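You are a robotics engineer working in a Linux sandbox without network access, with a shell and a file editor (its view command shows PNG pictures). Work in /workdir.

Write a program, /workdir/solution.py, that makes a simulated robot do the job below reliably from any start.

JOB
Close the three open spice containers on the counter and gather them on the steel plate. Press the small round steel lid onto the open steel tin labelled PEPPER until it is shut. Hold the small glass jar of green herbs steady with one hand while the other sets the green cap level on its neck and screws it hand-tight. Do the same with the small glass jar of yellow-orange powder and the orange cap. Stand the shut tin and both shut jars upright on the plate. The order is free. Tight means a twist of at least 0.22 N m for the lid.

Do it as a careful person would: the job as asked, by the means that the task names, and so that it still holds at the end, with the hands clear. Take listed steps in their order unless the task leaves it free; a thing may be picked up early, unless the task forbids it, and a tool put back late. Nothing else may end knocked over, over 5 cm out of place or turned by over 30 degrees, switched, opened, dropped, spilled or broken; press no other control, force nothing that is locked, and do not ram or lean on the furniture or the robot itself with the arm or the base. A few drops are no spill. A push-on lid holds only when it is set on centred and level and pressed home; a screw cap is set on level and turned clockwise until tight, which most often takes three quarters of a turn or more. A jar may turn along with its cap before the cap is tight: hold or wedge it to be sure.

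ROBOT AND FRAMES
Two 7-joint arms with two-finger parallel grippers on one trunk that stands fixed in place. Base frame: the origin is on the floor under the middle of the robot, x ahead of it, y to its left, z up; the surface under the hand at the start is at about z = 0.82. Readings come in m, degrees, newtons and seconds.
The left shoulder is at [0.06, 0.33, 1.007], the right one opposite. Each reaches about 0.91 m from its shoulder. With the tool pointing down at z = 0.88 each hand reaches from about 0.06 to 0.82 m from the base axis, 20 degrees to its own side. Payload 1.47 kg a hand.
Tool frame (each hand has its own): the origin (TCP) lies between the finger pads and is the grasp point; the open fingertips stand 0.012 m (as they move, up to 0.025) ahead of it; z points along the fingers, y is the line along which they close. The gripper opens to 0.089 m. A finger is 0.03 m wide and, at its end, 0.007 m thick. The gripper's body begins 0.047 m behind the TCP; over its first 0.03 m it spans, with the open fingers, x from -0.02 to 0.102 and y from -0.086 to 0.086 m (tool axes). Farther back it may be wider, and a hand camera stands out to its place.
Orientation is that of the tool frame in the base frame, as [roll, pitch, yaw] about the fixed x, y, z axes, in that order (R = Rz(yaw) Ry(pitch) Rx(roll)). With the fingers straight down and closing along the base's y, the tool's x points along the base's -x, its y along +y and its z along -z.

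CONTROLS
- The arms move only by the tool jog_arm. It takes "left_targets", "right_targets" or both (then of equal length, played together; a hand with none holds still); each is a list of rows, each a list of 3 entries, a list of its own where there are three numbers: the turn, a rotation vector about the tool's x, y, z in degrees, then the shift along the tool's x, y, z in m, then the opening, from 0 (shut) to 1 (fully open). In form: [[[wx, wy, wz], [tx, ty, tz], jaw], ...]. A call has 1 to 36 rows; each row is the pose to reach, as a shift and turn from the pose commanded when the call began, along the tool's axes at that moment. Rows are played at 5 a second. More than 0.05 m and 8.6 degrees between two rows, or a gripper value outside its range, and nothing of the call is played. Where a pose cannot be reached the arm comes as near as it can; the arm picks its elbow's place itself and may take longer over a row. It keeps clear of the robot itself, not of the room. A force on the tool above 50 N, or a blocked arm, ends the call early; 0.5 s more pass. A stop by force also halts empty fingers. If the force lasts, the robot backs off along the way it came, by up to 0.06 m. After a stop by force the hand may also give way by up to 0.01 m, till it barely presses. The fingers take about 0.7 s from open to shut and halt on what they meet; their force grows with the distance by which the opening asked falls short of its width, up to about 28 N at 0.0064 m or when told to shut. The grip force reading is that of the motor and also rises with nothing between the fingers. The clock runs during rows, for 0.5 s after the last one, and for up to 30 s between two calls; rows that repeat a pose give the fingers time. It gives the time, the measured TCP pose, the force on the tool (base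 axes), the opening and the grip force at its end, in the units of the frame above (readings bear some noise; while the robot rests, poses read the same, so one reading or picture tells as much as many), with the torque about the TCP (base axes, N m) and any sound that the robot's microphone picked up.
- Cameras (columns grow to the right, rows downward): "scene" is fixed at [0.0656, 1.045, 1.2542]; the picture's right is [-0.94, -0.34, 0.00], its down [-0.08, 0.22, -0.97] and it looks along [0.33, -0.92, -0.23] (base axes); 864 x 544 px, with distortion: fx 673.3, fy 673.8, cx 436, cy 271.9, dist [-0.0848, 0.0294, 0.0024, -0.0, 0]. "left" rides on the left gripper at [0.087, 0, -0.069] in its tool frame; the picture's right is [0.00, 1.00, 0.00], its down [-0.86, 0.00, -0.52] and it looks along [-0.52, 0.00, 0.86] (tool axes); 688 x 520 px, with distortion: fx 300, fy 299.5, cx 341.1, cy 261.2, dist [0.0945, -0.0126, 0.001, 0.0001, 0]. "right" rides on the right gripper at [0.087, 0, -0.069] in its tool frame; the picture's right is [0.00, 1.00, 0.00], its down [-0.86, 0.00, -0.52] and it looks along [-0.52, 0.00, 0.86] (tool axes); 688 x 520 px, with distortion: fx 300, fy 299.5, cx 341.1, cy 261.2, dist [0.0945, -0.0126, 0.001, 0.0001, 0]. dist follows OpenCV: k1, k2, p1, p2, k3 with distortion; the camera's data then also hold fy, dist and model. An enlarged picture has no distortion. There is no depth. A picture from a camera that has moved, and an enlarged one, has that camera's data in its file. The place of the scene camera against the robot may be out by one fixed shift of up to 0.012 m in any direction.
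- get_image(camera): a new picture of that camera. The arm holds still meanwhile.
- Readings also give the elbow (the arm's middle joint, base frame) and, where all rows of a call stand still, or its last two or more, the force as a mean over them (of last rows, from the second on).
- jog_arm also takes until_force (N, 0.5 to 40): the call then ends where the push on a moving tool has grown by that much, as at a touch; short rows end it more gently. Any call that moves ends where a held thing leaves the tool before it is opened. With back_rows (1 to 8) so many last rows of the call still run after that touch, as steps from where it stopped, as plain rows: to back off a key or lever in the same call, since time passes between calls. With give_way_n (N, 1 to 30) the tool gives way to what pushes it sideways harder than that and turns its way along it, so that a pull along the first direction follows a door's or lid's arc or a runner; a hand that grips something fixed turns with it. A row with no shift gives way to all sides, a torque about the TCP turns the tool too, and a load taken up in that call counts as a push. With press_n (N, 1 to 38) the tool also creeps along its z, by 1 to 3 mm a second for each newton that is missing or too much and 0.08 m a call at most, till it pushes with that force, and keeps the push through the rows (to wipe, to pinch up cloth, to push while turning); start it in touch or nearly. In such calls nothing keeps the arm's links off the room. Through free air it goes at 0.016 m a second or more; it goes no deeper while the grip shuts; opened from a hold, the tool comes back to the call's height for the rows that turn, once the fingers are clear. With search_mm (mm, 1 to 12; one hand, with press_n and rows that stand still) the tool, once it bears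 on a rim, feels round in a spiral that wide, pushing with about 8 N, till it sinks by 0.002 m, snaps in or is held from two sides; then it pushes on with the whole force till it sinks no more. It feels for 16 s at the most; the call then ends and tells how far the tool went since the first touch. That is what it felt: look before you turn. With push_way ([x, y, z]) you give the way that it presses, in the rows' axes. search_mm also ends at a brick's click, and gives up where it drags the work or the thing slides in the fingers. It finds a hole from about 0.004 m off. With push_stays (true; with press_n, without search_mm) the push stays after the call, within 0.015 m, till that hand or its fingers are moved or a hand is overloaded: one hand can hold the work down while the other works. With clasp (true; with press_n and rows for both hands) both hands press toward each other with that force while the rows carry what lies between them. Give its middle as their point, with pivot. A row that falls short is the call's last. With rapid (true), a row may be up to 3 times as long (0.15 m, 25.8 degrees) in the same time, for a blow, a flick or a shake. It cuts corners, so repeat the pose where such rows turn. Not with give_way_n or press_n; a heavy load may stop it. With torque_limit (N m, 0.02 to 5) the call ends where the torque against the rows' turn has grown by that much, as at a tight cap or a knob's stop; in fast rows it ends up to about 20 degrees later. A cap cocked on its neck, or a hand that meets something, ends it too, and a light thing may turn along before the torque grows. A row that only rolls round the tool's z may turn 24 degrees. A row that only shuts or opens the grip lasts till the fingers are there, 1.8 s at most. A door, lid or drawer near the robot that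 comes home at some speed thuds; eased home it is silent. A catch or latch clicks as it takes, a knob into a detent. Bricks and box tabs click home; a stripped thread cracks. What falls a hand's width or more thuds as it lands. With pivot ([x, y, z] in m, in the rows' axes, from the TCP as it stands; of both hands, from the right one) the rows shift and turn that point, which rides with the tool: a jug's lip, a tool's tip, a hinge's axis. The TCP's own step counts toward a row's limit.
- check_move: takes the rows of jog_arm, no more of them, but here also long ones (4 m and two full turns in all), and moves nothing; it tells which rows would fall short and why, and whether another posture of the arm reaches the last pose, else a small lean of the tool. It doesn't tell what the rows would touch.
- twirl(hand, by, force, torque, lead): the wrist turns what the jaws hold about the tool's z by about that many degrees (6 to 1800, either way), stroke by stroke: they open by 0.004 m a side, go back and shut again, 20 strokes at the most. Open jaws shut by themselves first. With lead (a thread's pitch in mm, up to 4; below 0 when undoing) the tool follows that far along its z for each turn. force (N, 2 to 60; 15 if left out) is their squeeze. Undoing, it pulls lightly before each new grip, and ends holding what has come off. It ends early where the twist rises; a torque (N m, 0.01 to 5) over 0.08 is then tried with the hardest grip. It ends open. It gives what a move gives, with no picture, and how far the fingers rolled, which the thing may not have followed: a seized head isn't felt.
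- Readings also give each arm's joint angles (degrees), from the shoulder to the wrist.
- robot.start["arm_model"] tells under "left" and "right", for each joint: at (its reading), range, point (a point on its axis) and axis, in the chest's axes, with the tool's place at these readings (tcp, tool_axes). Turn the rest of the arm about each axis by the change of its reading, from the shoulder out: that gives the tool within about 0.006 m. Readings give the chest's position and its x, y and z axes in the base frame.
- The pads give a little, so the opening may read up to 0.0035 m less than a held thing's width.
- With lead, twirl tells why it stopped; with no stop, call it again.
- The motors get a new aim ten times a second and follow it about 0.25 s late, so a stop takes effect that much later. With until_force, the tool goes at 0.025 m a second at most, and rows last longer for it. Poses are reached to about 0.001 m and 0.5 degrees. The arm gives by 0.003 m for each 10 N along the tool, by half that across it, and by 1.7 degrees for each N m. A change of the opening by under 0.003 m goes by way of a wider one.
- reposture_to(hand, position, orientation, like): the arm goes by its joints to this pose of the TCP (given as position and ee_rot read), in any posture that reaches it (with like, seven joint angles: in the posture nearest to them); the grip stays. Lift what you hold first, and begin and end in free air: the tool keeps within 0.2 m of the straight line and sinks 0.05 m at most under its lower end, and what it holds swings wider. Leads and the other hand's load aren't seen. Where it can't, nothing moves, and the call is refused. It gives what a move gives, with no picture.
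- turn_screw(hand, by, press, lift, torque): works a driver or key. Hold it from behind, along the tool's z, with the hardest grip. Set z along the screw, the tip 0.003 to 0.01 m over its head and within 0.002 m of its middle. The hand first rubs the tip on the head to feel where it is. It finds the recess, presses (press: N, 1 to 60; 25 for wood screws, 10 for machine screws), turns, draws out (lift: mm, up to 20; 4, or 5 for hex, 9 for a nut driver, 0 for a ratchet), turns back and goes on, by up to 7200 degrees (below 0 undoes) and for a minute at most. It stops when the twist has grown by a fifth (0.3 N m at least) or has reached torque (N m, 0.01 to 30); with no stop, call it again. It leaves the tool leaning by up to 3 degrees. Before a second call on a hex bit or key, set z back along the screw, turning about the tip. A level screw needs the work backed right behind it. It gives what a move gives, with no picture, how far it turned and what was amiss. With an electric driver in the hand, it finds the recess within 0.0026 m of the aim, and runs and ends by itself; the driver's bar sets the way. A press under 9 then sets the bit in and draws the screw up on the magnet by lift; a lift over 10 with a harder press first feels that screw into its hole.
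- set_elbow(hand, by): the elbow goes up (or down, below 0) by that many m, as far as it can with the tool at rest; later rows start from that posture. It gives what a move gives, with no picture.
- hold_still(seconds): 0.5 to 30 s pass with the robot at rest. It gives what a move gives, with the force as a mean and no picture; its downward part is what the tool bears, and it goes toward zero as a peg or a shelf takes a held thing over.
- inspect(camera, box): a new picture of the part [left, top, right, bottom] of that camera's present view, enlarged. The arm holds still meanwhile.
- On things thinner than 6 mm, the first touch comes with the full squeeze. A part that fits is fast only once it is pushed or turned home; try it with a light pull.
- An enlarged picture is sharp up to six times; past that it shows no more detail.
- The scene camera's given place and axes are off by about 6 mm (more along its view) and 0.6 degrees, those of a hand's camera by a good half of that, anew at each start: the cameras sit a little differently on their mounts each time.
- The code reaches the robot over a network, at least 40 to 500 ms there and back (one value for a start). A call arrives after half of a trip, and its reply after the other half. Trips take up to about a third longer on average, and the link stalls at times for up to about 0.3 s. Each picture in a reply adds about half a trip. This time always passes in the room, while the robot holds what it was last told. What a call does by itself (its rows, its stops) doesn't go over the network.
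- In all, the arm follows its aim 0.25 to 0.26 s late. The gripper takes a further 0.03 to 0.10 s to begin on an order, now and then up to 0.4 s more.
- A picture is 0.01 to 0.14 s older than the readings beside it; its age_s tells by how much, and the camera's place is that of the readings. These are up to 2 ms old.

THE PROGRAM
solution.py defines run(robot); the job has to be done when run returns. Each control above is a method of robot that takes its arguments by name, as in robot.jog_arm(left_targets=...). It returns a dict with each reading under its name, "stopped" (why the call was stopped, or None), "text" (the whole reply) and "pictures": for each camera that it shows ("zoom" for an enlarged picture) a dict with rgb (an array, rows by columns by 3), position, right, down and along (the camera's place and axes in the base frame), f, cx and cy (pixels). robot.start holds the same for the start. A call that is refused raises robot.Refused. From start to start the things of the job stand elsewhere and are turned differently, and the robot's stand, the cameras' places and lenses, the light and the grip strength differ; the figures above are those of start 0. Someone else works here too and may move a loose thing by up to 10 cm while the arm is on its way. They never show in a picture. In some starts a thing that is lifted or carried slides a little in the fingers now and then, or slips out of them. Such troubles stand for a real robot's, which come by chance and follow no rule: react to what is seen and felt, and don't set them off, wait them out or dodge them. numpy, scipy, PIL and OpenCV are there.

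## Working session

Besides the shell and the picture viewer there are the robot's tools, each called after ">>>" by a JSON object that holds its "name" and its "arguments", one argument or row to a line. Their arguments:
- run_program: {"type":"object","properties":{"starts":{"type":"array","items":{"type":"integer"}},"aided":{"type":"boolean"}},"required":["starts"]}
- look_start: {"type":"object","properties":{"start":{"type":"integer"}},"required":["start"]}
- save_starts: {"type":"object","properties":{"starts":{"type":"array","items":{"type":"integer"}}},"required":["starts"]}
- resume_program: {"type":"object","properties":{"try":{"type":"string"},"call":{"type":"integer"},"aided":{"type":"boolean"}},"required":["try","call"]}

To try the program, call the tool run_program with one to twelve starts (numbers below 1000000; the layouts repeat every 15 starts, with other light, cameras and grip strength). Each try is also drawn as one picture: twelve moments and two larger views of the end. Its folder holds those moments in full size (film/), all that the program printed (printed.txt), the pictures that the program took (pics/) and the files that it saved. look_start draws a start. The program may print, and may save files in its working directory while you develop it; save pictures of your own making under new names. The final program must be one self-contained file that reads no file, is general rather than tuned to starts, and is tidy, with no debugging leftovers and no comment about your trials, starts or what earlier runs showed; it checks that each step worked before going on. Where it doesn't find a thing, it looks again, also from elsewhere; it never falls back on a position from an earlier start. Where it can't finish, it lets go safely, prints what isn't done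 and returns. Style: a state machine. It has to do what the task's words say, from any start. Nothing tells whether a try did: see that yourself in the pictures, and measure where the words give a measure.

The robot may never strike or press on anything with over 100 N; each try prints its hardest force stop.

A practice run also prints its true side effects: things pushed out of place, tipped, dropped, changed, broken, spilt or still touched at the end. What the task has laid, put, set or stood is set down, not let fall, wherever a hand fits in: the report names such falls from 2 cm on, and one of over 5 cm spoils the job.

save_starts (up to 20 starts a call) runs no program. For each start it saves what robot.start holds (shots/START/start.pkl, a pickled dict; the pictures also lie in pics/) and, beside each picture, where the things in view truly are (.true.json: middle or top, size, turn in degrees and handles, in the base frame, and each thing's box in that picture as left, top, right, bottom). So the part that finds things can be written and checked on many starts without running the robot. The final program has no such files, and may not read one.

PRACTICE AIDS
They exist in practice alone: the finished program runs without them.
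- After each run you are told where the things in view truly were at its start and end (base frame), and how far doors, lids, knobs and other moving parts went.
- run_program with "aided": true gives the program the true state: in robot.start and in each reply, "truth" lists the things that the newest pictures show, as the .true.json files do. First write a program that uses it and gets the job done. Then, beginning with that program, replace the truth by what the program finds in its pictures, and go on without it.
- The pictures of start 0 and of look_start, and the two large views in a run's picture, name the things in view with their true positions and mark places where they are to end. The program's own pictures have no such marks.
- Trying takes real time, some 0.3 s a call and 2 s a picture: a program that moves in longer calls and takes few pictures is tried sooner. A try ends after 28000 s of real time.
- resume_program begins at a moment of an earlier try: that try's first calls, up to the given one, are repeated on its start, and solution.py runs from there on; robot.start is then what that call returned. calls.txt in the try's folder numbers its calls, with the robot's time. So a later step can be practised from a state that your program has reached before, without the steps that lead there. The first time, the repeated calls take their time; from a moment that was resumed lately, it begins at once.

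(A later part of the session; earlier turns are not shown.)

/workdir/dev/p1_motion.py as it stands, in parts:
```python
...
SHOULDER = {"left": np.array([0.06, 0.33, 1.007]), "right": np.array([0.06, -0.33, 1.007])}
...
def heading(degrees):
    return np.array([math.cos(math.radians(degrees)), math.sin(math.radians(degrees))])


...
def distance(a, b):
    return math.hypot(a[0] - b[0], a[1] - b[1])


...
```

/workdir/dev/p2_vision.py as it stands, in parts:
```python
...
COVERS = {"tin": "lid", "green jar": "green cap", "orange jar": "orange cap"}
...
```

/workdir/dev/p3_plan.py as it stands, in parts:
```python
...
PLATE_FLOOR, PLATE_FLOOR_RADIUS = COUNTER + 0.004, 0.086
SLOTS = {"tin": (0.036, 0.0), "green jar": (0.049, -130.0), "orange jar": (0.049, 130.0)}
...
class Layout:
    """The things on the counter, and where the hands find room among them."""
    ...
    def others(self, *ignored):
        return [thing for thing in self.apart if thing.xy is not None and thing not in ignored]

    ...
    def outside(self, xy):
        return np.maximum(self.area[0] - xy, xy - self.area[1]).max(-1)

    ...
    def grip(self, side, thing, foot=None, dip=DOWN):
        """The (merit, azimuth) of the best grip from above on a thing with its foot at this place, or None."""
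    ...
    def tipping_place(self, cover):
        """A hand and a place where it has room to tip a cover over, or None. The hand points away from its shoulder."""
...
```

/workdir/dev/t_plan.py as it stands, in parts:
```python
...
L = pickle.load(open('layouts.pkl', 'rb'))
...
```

View /tmp/a.png

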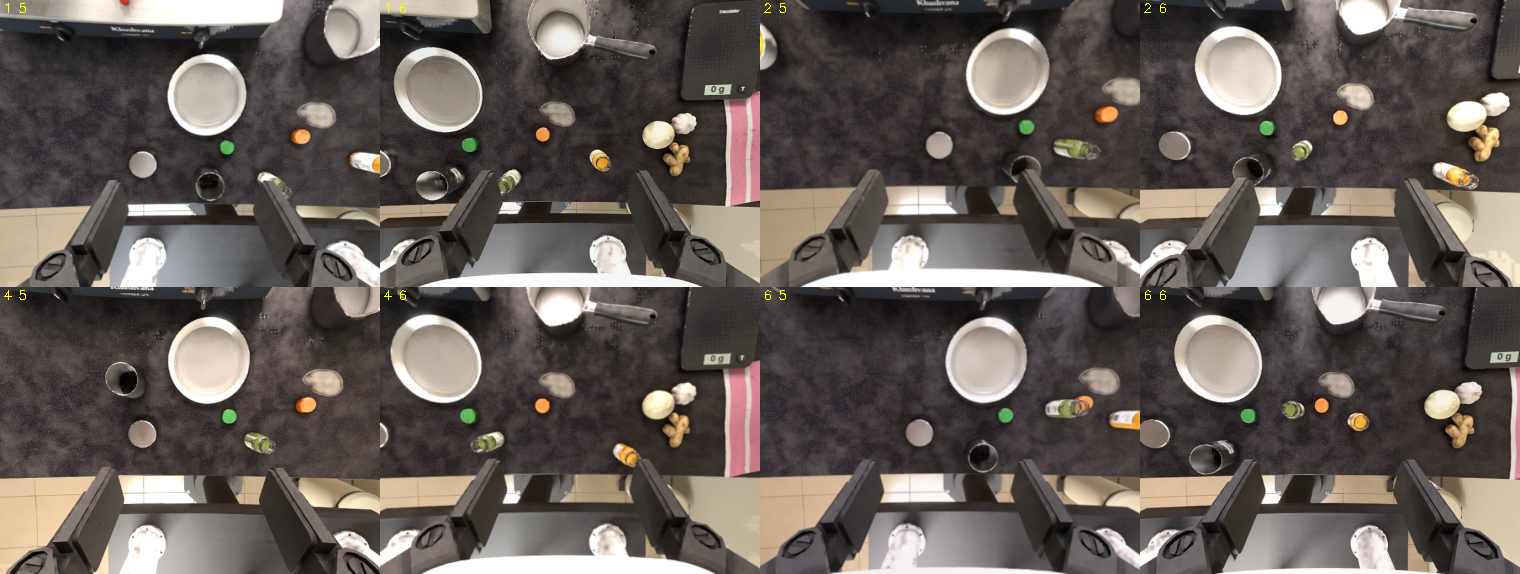

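```bash
cd /workdir/dev; cat > t_tip.py <<'E'
from t_plan import *
rng = np.random.default_rng(1)
for s, P in L.items():
    out = []
    for cname, name in COVERS.items():
        ok = [0, 0, 0]
        for k in range(10):
            W = Layout()
            for n, xy in P.items(): W[n].xy = np.array(xy, float)
            pl = [t.xy for t in W.others()]; W.area = np.min(pl, 0), np.max(pl, 0)
            while True:
                xy = W[name].xy + rng.uniform(-.12, .12, 2)
                if W.outside(xy) < .02 and all(distance(xy, o.xy) > o.radius + W[name].radius + .01 for o in W.others(W[name])): break
            W[name].xy = xy
            order = list(COVERS); i = order.index(cname)
            def done(c):
                W[c].cover = W[COVERS[c]]; W[c].shut = True; r, a = SLOTS[c]; W[c].xy = W['plate'].xy + r * heading(90 + a); W[c].floor = PLATE_FLOOR
            for c in order[:i]: done(c)
            ok[0] += W.tipping_place(W[name]) is not None
            for c in order[i+1:]: done(c)
            ok[1] += W.tipping_place(W[name]) is not None
            ok[2] += any(W.grip(sd, W[name]) for sd in SHOULDER)
        out.append(f'{name} {ok}')
    print(s, out)
E
python t_tip.py
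```

```text
0 ['lid [10, 10, 10]', 'green cap [9, 9, 9]', 'orange cap [10, 10, 10]']
1 ['lid [10, 10, 10]', 'green cap [10, 9, 9]', 'orange cap [9, 9, 9]']
2 ['lid [10, 10, 10]', 'green cap [9, 9, 9]', 'orange cap [10, 10, 10]']
3 ['lid [0, 10, 10]', 'green cap [8, 8, 8]', 'orange cap [8, 8, 8]']
4 ['lid [2, 9, 9]', 'green cap [7, 7, 7]', 'orange cap [10, 10, 10]']
5 ['lid [10, 10, 10]', 'green cap [9, 9, 9]', 'orange cap [8, 8, 8]']
6 ['lid [10, 10, 10]', 'green cap [7, 7, 7]', 'orange cap [8, 8, 8]']
7 ['lid [0, 10, 10]', 'green cap [9, 9, 9]', 'orange cap [10, 10, 10]']
8 ['lid [9, 10, 10]', 'green cap [10, 10, 10]', 'orange cap [9, 9, 9]']
9 ['lid [10, 10, 10]', 'green cap [7, 6, 6]', 'orange cap [8, 8, 8]']
10 ['lid [8, 9, 9]', 'green cap [5, 5, 5]', 'orange cap [9, 9, 9]']
11 ['lid [9, 10, 10]', 'green cap [7, 7, 7]', 'orange cap [9, 9, 9]']
12 ['lid [10, 10, 10]', 'green cap [6, 7, 7]', 'orange cap [8, 8, 8]']
13 ['lid [10, 10, 10]', 'green cap [7, 7, 7]', 'orange cap [10, 10, 10]']
14 ['lid [0, 9, 9]', 'green cap [8, 7, 7]', 'orange cap [7, 7, 7]']
```

```bash
cd /workdir; ls; ls dev; cat dev/build.sh
```

```text
__pycache__
dev
pics
runs
shots
solution.py
start0
build.sh
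core.py
data.py
e1.py
e2.py
e3.py
e4.py
e5.py
e6.py
e7.py
hooks.py
kin.py
layouts.pkl
lib0.py
logs.py
mont.py
old2_p1.py
old2_p2.py
old2_p2b.py
old2_p3.py
old2_p4.py
old_p1.py
old_p2.py
old_p2b.py
p1_motion.py
p2_vision.py
p2b_survey.py
p3_plan.py
p4_job.py
t_cal.py
t_fit.py
t_held.py
t_like.py
t_loc.py
t_plan.py
t_plate.py
t_tip.py
t_wide.py
tour.py
v1.py
v2.py
wide.py
x1.py
x2.py
x3.py
#!/bin/bash
cd /workdir/dev
cat p1_motion.py p2_vision.py p2b_survey.py p3_plan.py p4_job.py > core.py
if [ "$1" = final ]; then cp core.py ../solution.py; else cat core.py hooks.py > ../solution.py; fi
python -m py_compile ../solution.py && python -m pyflakes core.py 2>/dev/null; wc -l ../solution.py
```

```bash
cd /workdir/dev; cat p1_motion.py
```

```text
"""Close the pepper tin and the two spice jars, and stand all three on the steel plate."""
import math
from dataclasses import dataclass
from enum import Enum, auto

import cv2
import numpy as np
from scipy.optimize import least_squares
from scipy.spatial import ConvexHull
from scipy.spatial.transform import Rotation

COUNTER = 0.82
UP = np.array([0.0, 0.0, 1.0])
SHOULDER = {"left": np.array([0.06, 0.33, 1.007]), "right": np.array([0.06, -0.33, 1.007])}
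OUTWARD = {"left": 1.0, "right": -1.0}
FULL_OPENING = 0.089
TRAVEL_HEIGHT = 0.975                           # at this height a hand with a lid or cap clears the jars
DOWN = 90.0                                     # dip of a hand that points straight down


class Trouble(Exception):
    """A step did not work out."""


# ---------------------------------------------------------------- geometry

def wrap(degrees):
    return (degrees + 180.0) % 360.0 - 180.0


def heading(degrees):
    return np.array([math.cos(math.radians(degrees)), math.sin(math.radians(degrees))])


def bearing(vector):
    return math.degrees(math.atan2(vector[1], vector[0]))


def at(xy, z):
    return np.array([xy[0], xy[1], z], float)


def distance(a, b):
    return math.hypot(a[0] - b[0], a[1] - b[1])


def tool_axes(azimuth, dip):
    """Axes of a hand whose fingers point `dip` degrees below the horizon toward `azimuth`.

    The fingers close level. The camera is on top, or toward the azimuth if they point straight down.
    """
    ahead, sin, cos = at(heading(azimuth), 0.0), math.sin(math.radians(dip)), math.cos(math.radians(dip))
    x, z = sin * ahead + cos * UP, cos * ahead - sin * UP
    return np.column_stack([x, np.cross(z, x), z])


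def radial(side, xy):
    """Azimuth from a shoulder to a place."""
    return bearing(np.asarray(xy)[:2] - SHOULDER[side][:2])


def tip_length(opening):
    """How far the fingertips stand ahead of the TCP; the fingers swing on links."""
    return math.sqrt(0.0547 ** 2 - (opening / 2 - 0.0095) ** 2) - 0.030


def reaches(side, position, azimuth, dip=DOWN):
    """Whether a hand that points about down gets to this pose with some reach and wrist roll to spare."""
    wrist = position - 0.247 * tool_axes(azimuth, dip)[:, 2] - SHOULDER[side]
    out = math.hypot(wrist[0], wrist[1]) - 0.076
    roll = abs(wrap(azimuth - radial(side, position)))
    return out > 0.15 and math.hypot(out, wrist[2]) < 0.632 and roll <= (150.0 if dip == DOWN else 60.0)


def upright_posture(side, xy):
    """Rough joint angles, elbow up, of an arm whose hand points down."""
    return [-OUTWARD[side] * radial(side, xy), -22.0, 0.0, 110.0, 0.0, 80.0, 0.0]


def level_posture(xy):
    """Rough joint angles, elbow up, of the left arm when its hand lies level and points to the right."""
    stretch = distance(xy, SHOULDER["left"]) - 0.55
    return [-radial("left", xy) - 22.0, 18.0 + 120.0 * stretch, 0.0, 128.0 - 200.0 * stretch, 110.0, 72.0, -155.0]


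# ---------------------------------------------------------------- arms

class Link:
    """The robot and its latest readings."""

    def __init__(self, robot):
        self.robot = robot
        self.readings = robot.start

    def call(self, control, **arguments):
        try:
            reply = getattr(self.robot, control)(**arguments)
        except self.robot.Refused as refusal:
            raise Trouble(f"{control} was refused: {refusal}") from refusal
        if "left_position" in reply:
            self.readings = reply
        return reply


class Arm:
    """One arm, moved by poses in the base frame: position, azimuth and dip."""

    def __init__(self, link, side):
        self.link, self.side = link, side
        self.opening = FULL_OPENING
        self.mount = None                       # how far its camera sits off its given place, in tool axes
        self.load = None                        # the thing that it carries
        self.load_foot = None                   # the middle of that thing's foot, in tool axes
        self.resync()

    def read(self, name):
        return self.link.readings[f"{self.side}_{name}"]

    @property
    def position(self):
        return np.array(self.read("position"))

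    @property
    def axes(self):
        return Rotation.from_euler("xyz", self.read("ee_rot"), degrees=True).as_matrix()

    @property
    def load_place(self):
        return self.position + self.axes @ self.load_foot

    def resync(self):
        """Take the measured pose for the commanded one."""
        self.aim, self.aim_axes = self.position, self.axes
        self.azimuth = bearing(self.aim_axes[:, 1]) + 90.0
        fingers = self.aim_axes[:, 2]
        self.dip = math.degrees(math.atan2(-fingers[2], fingers[:2] @ heading(self.azimuth)))

    def play(self, poses, **options):
        """Play (position, axes) poses as the rows of one call."""
        rows = [[Rotation.from_matrix(self.aim_axes.T @ axes).as_rotvec(degrees=True).tolist(),
                 (self.aim_axes.T @ (position - self.aim)).tolist(),
                 self.opening / FULL_OPENING] for position, axes in poses]
        return self.link.call("jog_arm", **{f"{self.side}_targets": rows}, **options)

    def unwound(self, position, azimuth):
        """The value of this azimuth that the wrist gets to without running into its stop."""
        roll = OUTWARD[self.side] * self.read("joint angles")[6]
        now = roll + wrap(self.azimuth - radial(self.side, self.aim) - roll)
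        swing = wrap(radial(self.side, position) - radial(self.side, self.aim))
        return self.azimuth + swing + wrap(azimuth - radial(self.side, position)) - now

    def move(self, position=None, azimuth=None, dip=None, step=0.04, turn=8.0, rest=0, **options):
        """Go straight to a pose. Gives the reply; a stop ends the move where it is."""
        position = self.aim if position is None else np.array(position, float)
        dip = self.dip if dip is None else dip
        if azimuth is None or azimuth == self.azimuth:
            azimuth = self.azimuth
        elif dip > 45.0:
            azimuth = self.unwound(position, azimuth)
        else:
            azimuth = self.azimuth + wrap(azimuth - self.azimuth)
        first = np.array([*self.aim, self.azimuth, self.dip])
        change = np.array([*position, azimuth, dip]) - first
        count = max(1, math.ceil(np.linalg.norm(change[:3]) / step), math.ceil(math.hypot(*change[3:]) / turn))
        way = [first + change * min(1.0, k / count) for k in range(1, count + rest + 1)]
        calls = max(math.ceil(len(way) / 36), math.ceil(abs(change[3]) / 160.0), 1)
        for part in np.array_split(way, calls):
            poses = [(row[:3], tool_axes(*row[3:])) for row in part]
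            origin, reply = self.aim, self.play(poses, **options)
            (self.aim, self.aim_axes), (self.azimuth, self.dip) = poses[-1], part[-1][3:]
            if reply["stopped"]:
                line = self.aim - origin
                if "row's line" in reply["stopped"] and not change[3:].any():
                    self.aim = origin + line * ((self.position - origin) @ line) / (line @ line)
                else:
                    self.resync()
                break
        return reply

    def near_aim(self, metres, degrees):
        turn = Rotation.from_matrix(self.aim_axes.T @ self.axes).magnitude()
        return np.linalg.norm(self.position - self.aim) < metres and math.degrees(turn) < degrees

    def go(self, position=None, azimuth=None, dip=None, **options):
        """A move through free air that has to arrive."""
        position = self.aim if position is None else position
        azimuth, dip = self.azimuth if azimuth is None else azimuth, self.dip if dip is None else dip
        for _ in range(3):
            stopped = self.move(position, azimuth, dip, **options)["stopped"]
            if stopped:
                raise Trouble(f"the {self.side} hand was {stopped}")
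            if not self.near_aim(0.0025, 1.0):
                self.move(rest=1)
            if self.near_aim(0.0025, 1.0):
                return
            self.resync()
        raise Trouble(f"the {self.side} hand falls short of its goal")

    def rise(self):
        if self.aim[2] < TRAVEL_HEIGHT - 0.005:
            self.go(at(self.aim, TRAVEL_HEIGHT), step=0.03)

    def fly(self, position, azimuth, dip=DOWN):
        """Go to a pose by way of a height that clears everything on the counter."""
        self.rise()
        if position[2] < TRAVEL_HEIGHT - 0.005:
            self.go(at(position, TRAVEL_HEIGHT), azimuth, dip)
        self.go(position, azimuth, dip, rest=1)

    def lower(self, z, force=4.0, step=0.004):
        """Go down to a height or to the first touch; tells whether it touched."""
        return bool(self.move(at(self.aim, z), step=step, until_force=force)["stopped"])

    def set_opening(self, opening):
        """Open or shut the fingers; gives the width that they then read."""
        self.opening = min(opening, FULL_OPENING)
        self.play([(self.aim, self.aim_axes)])
        return self.read("gripper_width")

    def repose(self, position, azimuth, dip, like):
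        """Change to another posture by the joints, in free air."""
        angles = Rotation.from_matrix(tool_axes(azimuth, dip)).as_euler("xyz", degrees=True)
        reply = self.link.call("reposture_to", hand=self.side, position=list(map(float, position)),
                               orientation=angles.tolist(), like=list(map(float, like)))
        self.resync()
        if reply["stopped"] or np.linalg.norm(self.position - position) > 0.01:
            raise Trouble(f"the {self.side} arm did not get into its posture")
```

```bash
cd /workdir/dev; cat p2_vision.py
```

```text
# ---------------------------------------------------------------- what the things look like

@dataclass(frozen=True)
class Shape:
    """A round thing. Heights count from its foot."""
    radius: float
    height: float
    rings: tuple                                # the (radius, height) rings that make its outline
    colour: str
    grip: float = 0.0                           # height of the TCP when it is gripped from above
    seat: float = 0.0                           # of a cover: its foot's height on the container


CAP_RINGS = ((0.0195, 0.001), (0.0195, 0.016))
JAR_RINGS = ((0.0213, 0.004), (0.0217, 0.070), (0.0173, 0.098))
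SHAPES = {
    "plate": Shape(0.104, 0.020, ((0.104, 0.020),), "steel"),
    "green jar": Shape(0.0215, 0.100, JAR_RINGS, "olive", grip=0.073),
    "orange jar": Shape(0.0215, 0.100, JAR_RINGS, "yellow", grip=0.073),
    "tin": Shape(0.036, 0.075, ((0.036, 0.075),), "steel", grip=0.065),
    "lid": Shape(0.0395, 0.014, ((0.0379, 0.0125),), "steel", grip=0.018, seat=0.064),
    "green cap": Shape(0.0195, 0.018, CAP_RINGS, "green", grip=0.027, seat=0.086),
    "orange cap": Shape(0.0195, 0.018, CAP_RINGS, "orange", grip=0.027, seat=0.086),
}
COVERS = {"tin": "lid", "green jar": "green cap", "orange jar": "orange cap"}
FACETED, FACET = ("tin", "lid"), 30.0           # these have twelve flat sides, and fit together only side to side


def sample(image, pixels):
    """The image's values at these (column, row) places, 0 outside of it."""
    flat = pixels.reshape(-1, 2).astype(np.float32)
    padded = np.resize(flat, (math.ceil(len(flat) / 1024), 1024, 2))
    values = cv2.remap(image, padded, None, cv2.INTER_LINEAR)
    return values.reshape(-1, *image.shape[2:])[:len(flat)].reshape(*pixels.shape[:-1], *image.shape[2:])


class View:
    """A picture and its camera, which sits off its given place by `shift`."""

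    def __init__(self, picture, shift=0.0):
        self.rgb = picture["rgb"].astype(np.float32)
        self.axes = np.column_stack([picture["right"], picture["down"], picture["along"]])
        self.origin = np.array(picture["position"]) + shift
        self.focal = np.array([picture["f"], picture.get("fy", picture["f"])])
        self.centre = np.array([picture["cx"], picture["cy"]])
        self.k1, self.k2 = picture.get("dist", (0.0, 0.0))[:2]

    def project(self, points):
        local = (points - self.origin) @ self.axes
        flat = local[..., :2] / np.maximum(local[..., 2:], 1e-3)
        spread = np.minimum((flat ** 2).sum(-1, keepdims=True), 3.0)
        return flat * (1 + self.k1 * spread + self.k2 * spread ** 2) * self.focal + self.centre

    def scale(self, point):
        """Pixels to the metre at this point."""
        return self.focal[0] / max((point - self.origin) @ self.axes[:, 2], 0.01)

    def signal(self, colour):
        """An image that is high on a thing of this colour and low on the dark counter."""
        red, green, blue = np.moveaxis(self.rgb, -1, 0)
        if colour == "steel":
            return np.log(self.rgb.mean(-1) + 20.0)
        tint = {"green": green - red, "olive": green - blue, "orange": red - blue, "yellow": red - blue}[colour]
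        return 2.0 * tint / (self.rgb.max(-1) + 60.0)


def outline(view, shape, foot, axes, count=96):
    """Points on the outline of a thing as this view sees it, counted from its foot, and the outward normals in the picture."""
    angles = np.linspace(0, 2 * np.pi, count, endpoint=False)
    points = np.concatenate([np.column_stack([r * np.cos(angles), r * np.sin(angles), np.full(count, z)])
                             for r, z in shape.rings]) @ axes.T
    pixels = view.project(foot + points)
    hull = ConvexHull(pixels).vertices
    hull = np.append(hull, hull[0])
    along = np.append(0.0, np.cumsum(np.linalg.norm(np.diff(pixels[hull], axis=0), axis=1)))
    even = np.linspace(0, along[-1], count, endpoint=False)
    points = np.column_stack([np.interp(even, along, points[hull, k]) for k in range(3)])
    pixels = view.project(foot + points)
    tangents = np.roll(pixels, -1, 0) - np.roll(pixels, 1, 0)
    normals = np.column_stack([tangents[:, 1], -tangents[:, 0]])
    return points, normals / np.linalg.norm(normals, axis=1, keepdims=True)


def edge_slopes(image, blur):
    smooth = cv2.GaussianBlur(image, (0, 0), blur)
    return np.dstack([cv2.Sobel(smooth, cv2.CV_32F, 1, 0), cv2.Sobel(smooth, cv2.CV_32F, 0, 1)]) * (blur * 2.5 / 8)


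def find_edges(slopes, pixels, normals, span):
    """For each outline point, the place of the steepest fall within `span` pixels along its normal, and that fall."""
    steps = np.linspace(-span, span, 41)
    places = pixels[:, None] + steps[:, None] * normals[:, None]
    falls = -(sample(slopes, places) * normals[:, None]).sum(-1)
    best, rows = falls.argmax(1), np.arange(len(pixels))
    return places[rows, best], np.where((best > 0) & (best < 40), falls[rows, best], 0.0)


def fit_resting(view, shape, guess, axes=np.eye(3), on_jar=False):
    """Fit a thing's outline near `guess`, its foot's middle. Of a cap on a jar, the side where the jar shows is left out.

    Gives its foot's place, how much higher than the guess its size makes it seem, and the share of its outline that shows.
    """
    middle = np.mean([z for _, z in shape.rings]) * axes[:, 2]
    image, scale = view.signal(shape.colour), view.scale(guess + shape.height * axes[:, 2])
    downward = view.project(guess - 0.05 * UP) - view.project(guess)

    def free_outline(foot):
        points, normals = outline(view, shape, foot, axes)
        free = normals @ downward < (0.2 if on_jar else 2.0) * np.linalg.norm(downward)
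        return points[free], normals[free]

    points, normals = free_outline(guess)
    shifts = np.stack(np.meshgrid(*[np.linspace(-0.02, 0.02, 41)] * 2, [0.0]), -1).reshape(-1, 3)
    coarse = edge_slopes(image, max(1.0, 0.0007 * scale))
    falls = -(sample(coarse, view.project(guess + shifts[:, None] + points)) * normals).sum(-1)
    foot = guess + shifts[np.clip(falls, 0.0, 0.4).mean(1).argmax()]
    fine = edge_slopes(image, max(0.8, 0.0002 * scale))
    for span in (0.003, 0.002, 0.0012):
        points, normals = free_outline(foot)
        edges, falls = find_edges(fine, view.project(foot + points), normals, max(span * scale, 2.0))
        weights = np.clip(falls / 0.3, 0.0, 1.0)

        def misfit(place):
            return ((view.project(place + points) - edges) * normals).sum(1) / scale

        foot = least_squares(lambda place: np.append(weights * misfit(place), 0.02 * (place[2] - guess[2])),
                             foot, loss="cauchy", f_scale=0.0003, x_scale=0.001).x
    shown = (falls > 0.15) & (np.abs(misfit(foot)) < max(0.0008, 1.0 / scale))
    sight, rise = foot + middle - view.origin, foot[2] - guess[2]
    return (foot - sight * rise / sight[2])[:2], rise, shown.mean()


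def fit_cover(view, shape, guess):
    """Fit a loose cover. Gives what fit_resting gives, the azimuth of its axis if it lies on its side, and whether it is upturned."""
    return (*fit_resting(view, shape, guess), None, False)
```

```bash
cd /workdir/dev; cat p2b_survey.py; cat p3_plan.py
```

```text
# ---------------------------------------------------------------- finding things in wide views

def ramp(values, low, high):
    return np.clip((values - low) / (high - low), 0.0, 1.0)


def arc(inner, outer, z, first=0.0, last=345.0, count=24):
    """Pairs of points on either side of a ring's edge: away from the camera, across, and up."""
    angles = np.radians(np.linspace(first, last, count))
    rays = np.column_stack([np.cos(angles), np.sin(angles), np.zeros(count)])
    return np.stack([inner * rays + z * UP, outer * rays + z * UP], 1)


def flanks(inner, outer, heights):
    return np.concatenate([arc(inner, outer, z, 90.0, 270.0, 2) for z in heights])


def probes(name, slack):
    """Groups of (mask, point pairs); on the thing the mask is high at each first point and low at the second."""
    shape = SHAPES[name]
    radius, z = shape.rings[0]
    if name == "tin":
        return [("ridge", arc(radius - 0.0006, radius + slack + 0.003, z)),
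                ("ridge", arc(radius - 0.0006, radius - slack - 0.004, z))]
    if shape.colour == "steel":
        return [("steel", arc(radius - slack, radius + slack, z))]
    if name.endswith("cap"):
        return [(shape.colour, np.concatenate([arc(0.014, 0.023 + slack, 0.016, -90.0, 90.0, 7),
                                               arc(0.012, 0.023 + slack, 0.002, 90.0, 270.0, 7)]))]
    wide = 0.024 + slack
    return [(shape.colour, np.concatenate([flanks(0.011, wide, (0.054, 0.061, 0.068)), flanks(0.003, wide, (0.058, 0.066))])),
            (shape.colour + " or label", np.concatenate([flanks(0.012, wide, (0.022, 0.036)),
                                                         arc(0.012, wide, 0.008, 90.0, 270.0, 7)]))]


class WideView(View):
    """A hand camera's whole picture, with masks for the colours of the things."""

    HUES = {"green": (98.0, 155.0, 0.22), "olive": (56.0, 92.0, 0.22), "orange": (14.0, 46.0, 0.34), "yellow": (31.0, 56.0, 0.50)}

    def __init__(self, picture, shift=0.0):
        super().__init__(picture, shift)
        hue, saturation, value = np.moveaxis(cv2.cvtColor(self.rgb / 255.0, cv2.COLOR_RGB2HSV), -1, 0)
        label = ramp(value, 0.5, 0.7) * ramp(saturation, 0.35, 0.25)
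        self.masks = {"steel": np.log(self.rgb.min(-1) + 20.0) / 0.7}
        self.masks["ridge"] = 2.0 * self.masks["steel"]
        for colour, (first, last, least) in self.HUES.items():
            self.masks[colour] = (ramp(hue, first - 4, first + 4) * ramp(hue, last + 4, last - 4)
                                  * ramp(saturation, least - 0.08, least + 0.08) * ramp(value, 0.15, 0.3))
            self.masks[colour + " or label"] = np.maximum(self.masks[colour], label)
        self.masks = {key: mask.astype(np.float32) for key, mask in self.masks.items()}
        self.clear = np.ones(hue.shape, np.float32)
        rows, columns = hue.shape
        for side in (-1, 1):
            finger = np.array([(108, 50), (180, 50), (345, 200), (345, 260), (108, 260)]) * (side, 1) + self.centre
            cv2.fillPoly(self.clear, [finger.astype(np.int32)], 0.0)
        cv2.rectangle(self.clear, (0, 0), (columns - 1, rows - 1), 0.0, 4)

    def likeness(self, name, feet, slack):
        """How much the picture looks like this thing standing at each of these places, and how much of it would show."""
        away = (feet - self.origin) * (1.0, 1.0, 0.0) + (1e-6, 0.0, 0.0)
        away /= np.linalg.norm(away, axis=1, keepdims=True)
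        frames = np.stack([away, np.cross(UP, away), np.broadcast_to(UP, away.shape)], 1)
        scores, shown = [], []
        for key, pairs in probes(name, slack):
            pixels = self.project(feet[:, None] + pairs.reshape(-1, 3) @ frames).reshape(len(feet), -1, 2, 2)
            mask, seen = self.masks[key], sample(self.clear, pixels[:, :, 0])
            peaks = cv2.dilate(mask, np.ones((3, 3) if slack > 0.003 else (2, 2), np.uint8)) if key == "ridge" else mask
            contrast = np.clip(sample(peaks, pixels[:, :, 0]) - sample(mask, pixels[:, :, 1]), -0.5, 1.0)
            scores.append(np.maximum((contrast * seen).sum(1) / (seen.sum(1) + 0.5), 0.0))
            shown.append(seen.mean(1))
        return np.prod(scores, 0) ** (1.0 / len(scores)), np.mean(shown, 0) ** 2


def candidates(views, name, floor=COUNTER):
    """The likeliest places of a thing within the robot's reach, as (score, xy), best first."""
    grid = np.stack(np.meshgrid(np.arange(0.24, 0.82, 0.005), np.arange(-0.64, 0.56, 0.005), [floor]), -1).reshape(-1, 3)
    nearby = np.stack(np.meshgrid(*[np.linspace(-0.0075, 0.0075, 11)] * 2, [0.0]), -1).reshape(-1, 3)

    def pooled(results):
        scores, shown = np.array(results).transpose(1, 0, 2)
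        return (scores * shown).sum(0) / (shown.sum(0) + 0.15)

    rough = pooled([view.likeness(name, grid, 0.005) for view in views])
    found = []
    for _ in range(8):
        peak = grid[rough.argmax()]
        rough[np.linalg.norm(grid - peak, axis=1) < 0.025] = -1.0
        results = [view.likeness(name, peak + nearby, 0.0025) for view in views]
        bests = [(score * shown).argmax() for score, shown in results]
        weights = np.array([score[k] * shown[k] for k, (score, shown) in zip(bests, results)]) + 1e-6
        score = pooled([(score[[k]], shown[[k]]) for k, (score, shown) in zip(bests, results)])[0]
        found.append((score, (peak + weights @ nearby[bests] / weights.sum())[:2]))
    return sorted(found, key=lambda candidate: -candidate[0])



# ---------------------------------------------------------------- the things and the room between them

PLATE_FLOOR, PLATE_FLOOR_RADIUS = COUNTER + 0.004, 0.086
SLOTS = {"tin": (0.036, 0.0), "green jar": (0.049, -130.0), "orange jar": (0.049, 130.0)}
LEANING = 68.0                                  # dip of a hand that leans out to reach farther
TIPPING_DIPS = (120.0, 30.0)                    # a cover is tipped over by pitching the hand from the one to the other
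LIFT = 0.036                                    # how high things are carried where the way is free
HOLD_HEIGHT, HOLD_DIP, HOLD_RUN = COUNTER + 0.059, 6.0, 0.08
LEAST_GAP, EASY_GAP = 0.006, 0.02


class Thing:
    """What is known about one of the things of the job."""

    def __init__(self, name):
        self.name, self.shape = name, SHAPES[name]
        self.xy, self.floor = None, COUNTER
        self.lost = False
        self.misses = []                        # places where a close look did not show it
        self.cover = None                       # of a container: the lid or cap that is fitted to it
        self.shut = False
        self.setbacks = 0
        self.upturned = False                   # of a cover
        self.lying = None                       # of a cap on its side: the azimuth of its axis

    @property
    def radius(self):
        return max(self.shape.radius, self.cover.shape.radius if self.cover else 0.0)

    @property
    def face(self):
        """What shows of it from above: that part's name and the height of its foot."""
        return (self.cover.name, self.floor + self.cover.shape.seat) if self.cover else (self.name, self.floor)

    @property
    def top(self):
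        name, foot = self.face
        return foot + (SHAPES[name].height if self.lying is None else 2 * self.radius)

    @property
    def opening(self):
        """How wide the fingers go round it."""
        return min(2 * self.radius + 0.018, FULL_OPENING)

    def fills(self, width):
        """Whether fingers this far apart are round its widest part."""
        return 2 * self.radius * math.cos(math.radians(FACET / 2)) - 0.0013 < width < 2 * self.radius + 0.004


@dataclass(frozen=True)
class Carry:
    """How a thing gets to another place: the hand, its dip, and its azimuth at either end."""
    side: str
    dip: float
    first: float
    last: float


def block(*spans):
    """Points that fill a box."""
    lines = [np.linspace(first, last, math.ceil(abs(last - first) / 0.013) + 1) for first, last in spans]
    return np.stack(np.meshgrid(*lines), -1).reshape(-1, 3)


def hand_points(opening):
    """Points, in tool axes, on the body, camera, fingers and finger links of a hand."""
    half = opening / 2
    finger = np.concatenate([block((-0.016, 0.016), (half, half + 0.015), (-0.025, tip_length(opening))),
                             block((-0.016, 0.016), (half, half + 0.046), (-0.05, -0.025))])
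    return np.concatenate([block((-0.028, 0.028), (-0.052, 0.052), (-0.045, -0.045)),
                           block((-0.038, 0.038), (-0.052, 0.052), (-0.075, -0.075)),
                           block((0.03, 0.112), (-0.016, 0.016), (-0.058, -0.058)),
                           block((-0.062, -0.03), (-0.018, 0.018), (-0.078, -0.078)),
                           finger, finger * (1.0, -1.0, 1.0)])


def holder_points():
    """Points, in tool axes, that the level hand and its wrist pass on their way to a jar."""
    return np.concatenate([hand_points(FULL_OPENING),
                           block((-0.016, -0.016), (-0.09, 0.09), (-0.32 - HOLD_RUN, -0.025)),
                           block((0.0, 0.0), (0.09, 0.16), (-0.32 - HOLD_RUN, -0.18)),
                           block((-0.06, -0.06), (-0.025, 0.025), (-0.14 - HOLD_RUN, -0.075))])


def look_position(thing, xy, azimuth, dip):
    """Where the hand is when its camera looks at a thing from close by."""
    offset = {"plate": (0.03, 0.0, 0.25), "tin": (0.057, 0.0, 0.08)}.get(thing.face[0], (0.057, 0.0, 0.135))
    return at(xy, thing.top) - tool_axes(azimuth, dip) @ offset


def hold_position(xy, azimuth, back=0.0):
    return at(xy, HOLD_HEIGHT) - (0.006 + back) * tool_axes(azimuth, HOLD_DIP)[:, 2]


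def stroke(xy, hold_azimuth):
    """The azimuths between which the right hand turns a cap, clear of the left hand's camera and of its own stop."""
    middle = radial("right", xy) + wrap(hold_azimuth - radial("right", xy))
    return middle + 50.0, max(middle - 40.0, radial("right", xy) - 145.0)


def carry_height(thing, goal):
    return max(thing.floor, goal[2]) + thing.shape.grip + LIFT


class Layout:
    """The things on the counter, and where the hands find room among them."""

    def __init__(self):
        self.things = {name: Thing(name) for name in SHAPES}
        self.area = None                        # two corners of the part of the counter that the things were found on
        self.slot_turn = None

    def __getitem__(self, name):
        return self.things[name]

    @property
    def apart(self):
        """The things that are not fitted to another."""
        covers = [thing.cover for thing in self.things.values()]
        return [thing for thing in self.things.values() if thing not in covers]

    def others(self, *ignored):
        return [thing for thing in self.apart if thing.xy is not None and thing not in ignored]

    def cover_for(self, container):
        return self[COVERS[container.name]]

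    def floor_at(self, xy):
        return PLATE_FLOOR if distance(xy, self["plate"].xy) < self["plate"].radius else COUNTER

    def gathered(self, container):
        return container.shut and distance(container.xy, self["plate"].xy) + container.shape.radius < PLATE_FLOOR_RADIUS

    def outside(self, xy):
        return np.maximum(self.area[0] - xy, xy - self.area[1]).max(-1)

    def gap(self, points, *ignored):
        """The least distance of these points from the things; of the plate, only the rim counts."""
        others = self.others(*ignored)
        out = np.linalg.norm(points[:, None, :2] - [thing.xy for thing in others], axis=-1)
        hollow = [PLATE_FLOOR_RADIUS if thing.name == "plate" else -1.0 for thing in others]
        beside = np.maximum(out - [thing.radius for thing in others], hollow - out)
        return np.maximum(beside, points[:, 2:] - [thing.top for thing in others]).min()

    def grip(self, side, thing, foot=None, dip=DOWN):
        """The (merit, azimuth) of the best grip from above on a thing with its foot at this place, or None."""
        foot = at(thing.xy, thing.floor) if foot is None else foot
        position, points = foot + thing.shape.grip * UP, hand_points(thing.opening)
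        beneath = [other for other in self.others() if other.top <= foot[2] + 0.01 and distance(other.xy, foot) < other.radius]
        swings = (-FACET / 2, 0.0, FACET / 2) if thing.name in FACETED and not thing.cover else (0.0,)
        rolls = range(-140, 141, 10) if thing.lying is None else [wrap(thing.lying + way - radial(side, foot)) for way in (0, 180)]
        options = []
        for roll in rolls:
            azimuth = radial(side, foot) + roll
            if all(reaches(side, place, azimuth, dip) for place in (at(foot, TRAVEL_HEIGHT), look_position(thing, foot, azimuth, dip))):
                placed = position + np.concatenate([points @ tool_axes(azimuth + swing, dip).T for swing in swings])
                gap, overhang = self.gap(placed, thing, *beneath), max(self.outside(placed[:, :2]).max(), 0.0)
                if gap >= LEAST_GAP:
                    options.append((min(gap, EASY_GAP) - 0.00004 * abs(roll) - 0.05 * overhang, azimuth))
        return max(options, default=None)

    def carry(self, thing, goal):
        """The best way to take a thing to where its foot is at `goal`, or None."""
        options = []
        for side in SHOULDER:
            for dip, cost in ((DOWN, 0.0), (LEANING, 0.01)) if thing.name in COVERS else ((DOWN, 0.0),):
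                pick = self.grip(side, thing, dip=dip)
                place = pick and self.grip(side, thing, goal, dip)
                if place:
                    options.append((min(pick[0], place[0]) - cost, Carry(side, dip, pick[1], place[1])))
        return max(options, key=lambda option: option[0], default=(0.0, None))[1]

    def room_on_the_way(self, thing, side, position, azimuth, dip):
        """The gap round a hand that carries a thing low over the counter."""
        if not reaches(side, position, azimuth, dip):
            return -1.0
        rim = [at(thing.radius * heading(angle), -thing.shape.grip) for angle in range(0, 360, 20)]
        points = np.concatenate([hand_points(2 * thing.radius) @ tool_axes(azimuth, dip).T, rim])
        return self.gap(position + points, thing, self["plate"])

    def route(self, thing, carry, goal):
        """The place by way of which a thing gets to `goal` low over the counter, or None. The hand turns on the first leg."""
        def room(xy, azimuth):
            return self.room_on_the_way(thing, carry.side, at(xy, carry_height(thing, goal)), azimuth, carry.dip)

        def clear(first, second, azimuths):
            count = math.ceil(max(distance(first, second) / 0.015, abs(azimuths[1] - azimuths[0]) / 15.0)) + 1
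            return all(room(xy, azimuth) >= min(EASY_GAP, ends + 0.2 * min(distance(xy, thing.xy), distance(xy, goal)))
                       for xy, azimuth in zip(np.linspace(first, second, count), np.linspace(*azimuths, count)))

        ends = max(min(room(thing.xy, carry.first), room(goal, carry.last)) - 0.004, 0.0)
        ways = sorted([thing.xy, *self.grid(0.04)], key=lambda xy: distance(thing.xy, xy) + distance(xy, goal)
                      + 0.01 * distance(xy, (thing.xy + goal[:2]) / 2))
        return next((xy for xy in ways if clear(thing.xy, xy, (carry.first, carry.last))
                     and clear(xy, goal[:2], (carry.last, carry.last))), None)

    def low_stretch(self, cover, side, position, azimuth, container):
        """How far a hand that has just lifted a cover gets toward the container before it has to rise."""
        way = np.linspace(position, at(container.xy, position[2]), math.ceil(distance(position, container.xy) / 0.01) + 1)
        rooms = [self.room_on_the_way(cover, side, place, azimuth, DOWN) for place in way]
        blocked = next((k for k, room in enumerate(rooms) if room < min(EASY_GAP, rooms[0] - 0.002)), 0)
        return way[max(blocked - 1, 0)]

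    def hold(self, jar):
        """The azimuth from which the left hand best holds a jar for the right hand, or None."""
        points, options = holder_points(), []
        for roll in range(-60, -29, 5):
            azimuth = radial("left", jar.xy) + roll
            first, last = stroke(jar.xy, azimuth)
            wrist = distance(hold_position(jar.xy, azimuth, 0.24), SHOULDER["left"])
            if 0.30 < wrist < 0.62 and first - last >= 45.0 and reaches("right", look_position(jar, jar.xy, first, DOWN), first):
                placed = hold_position(jar.xy, azimuth) + points @ tool_axes(azimuth, HOLD_DIP).T
                gap = self.gap(placed, jar, self.cover_for(jar))
                if gap >= LEAST_GAP:
                    options.append((min(gap, EASY_GAP) - 0.0002 * abs(roll + 45), azimuth))
        return max(options, default=(0.0, None))[1]

    def closing_side(self, container):
        """The hand that can close a container where the things now stand, or None."""
        cover = self.cover_for(container)
        if container.name != "tin":
            return "right" if self.hold(container) is not None and (container.cover or self.grip("right", cover)) else None
        return next((side for side in SHOULDER if self.grip(side, container) and (container.cover or self.grip(side, cover))), None)

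    def slot(self, container):
        """Where a container's foot goes on the plate: its own place there, or the nearest one with room."""
        plate = self["plate"]

        def own_place(name, turn):
            radius, angle = SLOTS[name]
            return at(plate.xy + radius * heading(turn + angle), PLATE_FLOOR)

        def served(thing, foot):
            return (all(distance(foot, other.xy) > thing.radius + other.radius + 0.01 for other in self.others(thing, plate))
                    and any(self.grip(side, thing, foot, dip) for side in SHOULDER for dip in (DOWN, LEANING)))

        if not any(self.gathered(self[name]) for name in SLOTS):
            self.slot_turn = next((turn for turn in (90.0, 60.0, 120.0, 30.0, 150.0, 0.0, 180.0)
                                   if all(served(self[name], own_place(name, turn)) for name in SLOTS)), 90.0)
        places = [own_place(container.name, self.slot_turn + turn) for turn in sorted(range(-170, 181, 10), key=abs)]
        return next((foot for foot in places if served(container, foot)), places[0])

    def workable(self, container):
        """Whether the next step with a container can be done where the things now stand."""
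        return bool(self.carry(container, self.slot(container)) if container.shut else self.closing_side(container))

    def grid(self, spacing):
        return np.stack(np.meshgrid(*[np.arange(least, most, spacing) for least, most in zip(*self.area)]), -1).reshape(-1, 2)

    def free_places(self, thing):
        """Places on the counter with room for a thing, the nearest first."""
        others = self.others(thing)
        free = [xy for xy in self.grid(0.02)
                if all(distance(xy, other.xy) > thing.radius + other.radius + 0.03 for other in others)]
        return sorted(free, key=lambda xy: distance(xy, thing.xy))

    def better_place(self, thing, container):
        """The nearest place that a thing can be carried to so that `container` becomes workable, or None."""
        def helps(xy):
            home, thing.xy = thing.xy, xy
            workable = self.workable(container)
            thing.xy = home
            return workable

        return next((xy for xy in self.free_places(thing)
                     if all(helps(xy + 0.01 * heading(angle)) for angle in (0, 90, 180, 270)) and self.carry(thing, at(xy, COUNTER))), None)

    def tipping_place(self, cover):
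        """A hand and a place where it has room to tip a cover over, or None. The hand points away from its shoulder."""
        points = np.concatenate([hand_points(cover.opening), block((-0.05, -0.05), (-0.05, 0.05), (-0.25, -0.1))])
        sides = [side for side in SHOULDER if self.grip(side, cover)]
        for xy in self.free_places(cover):
            for side in sides:
                azimuth = radial(side, xy)
                placed = at(xy, COUNTER + 0.025) + np.concatenate([points @ tool_axes(azimuth, dip).T for dip in (*TIPPING_DIPS, DOWN)])
                if (0.42 < distance(xy, SHOULDER[side]) < 0.56 and self.outside(xy + 0.13 * heading(azimuth)) < 0.05
                        and self.gap(placed, cover) > 0.012):
                    return side, xy
        return None
```

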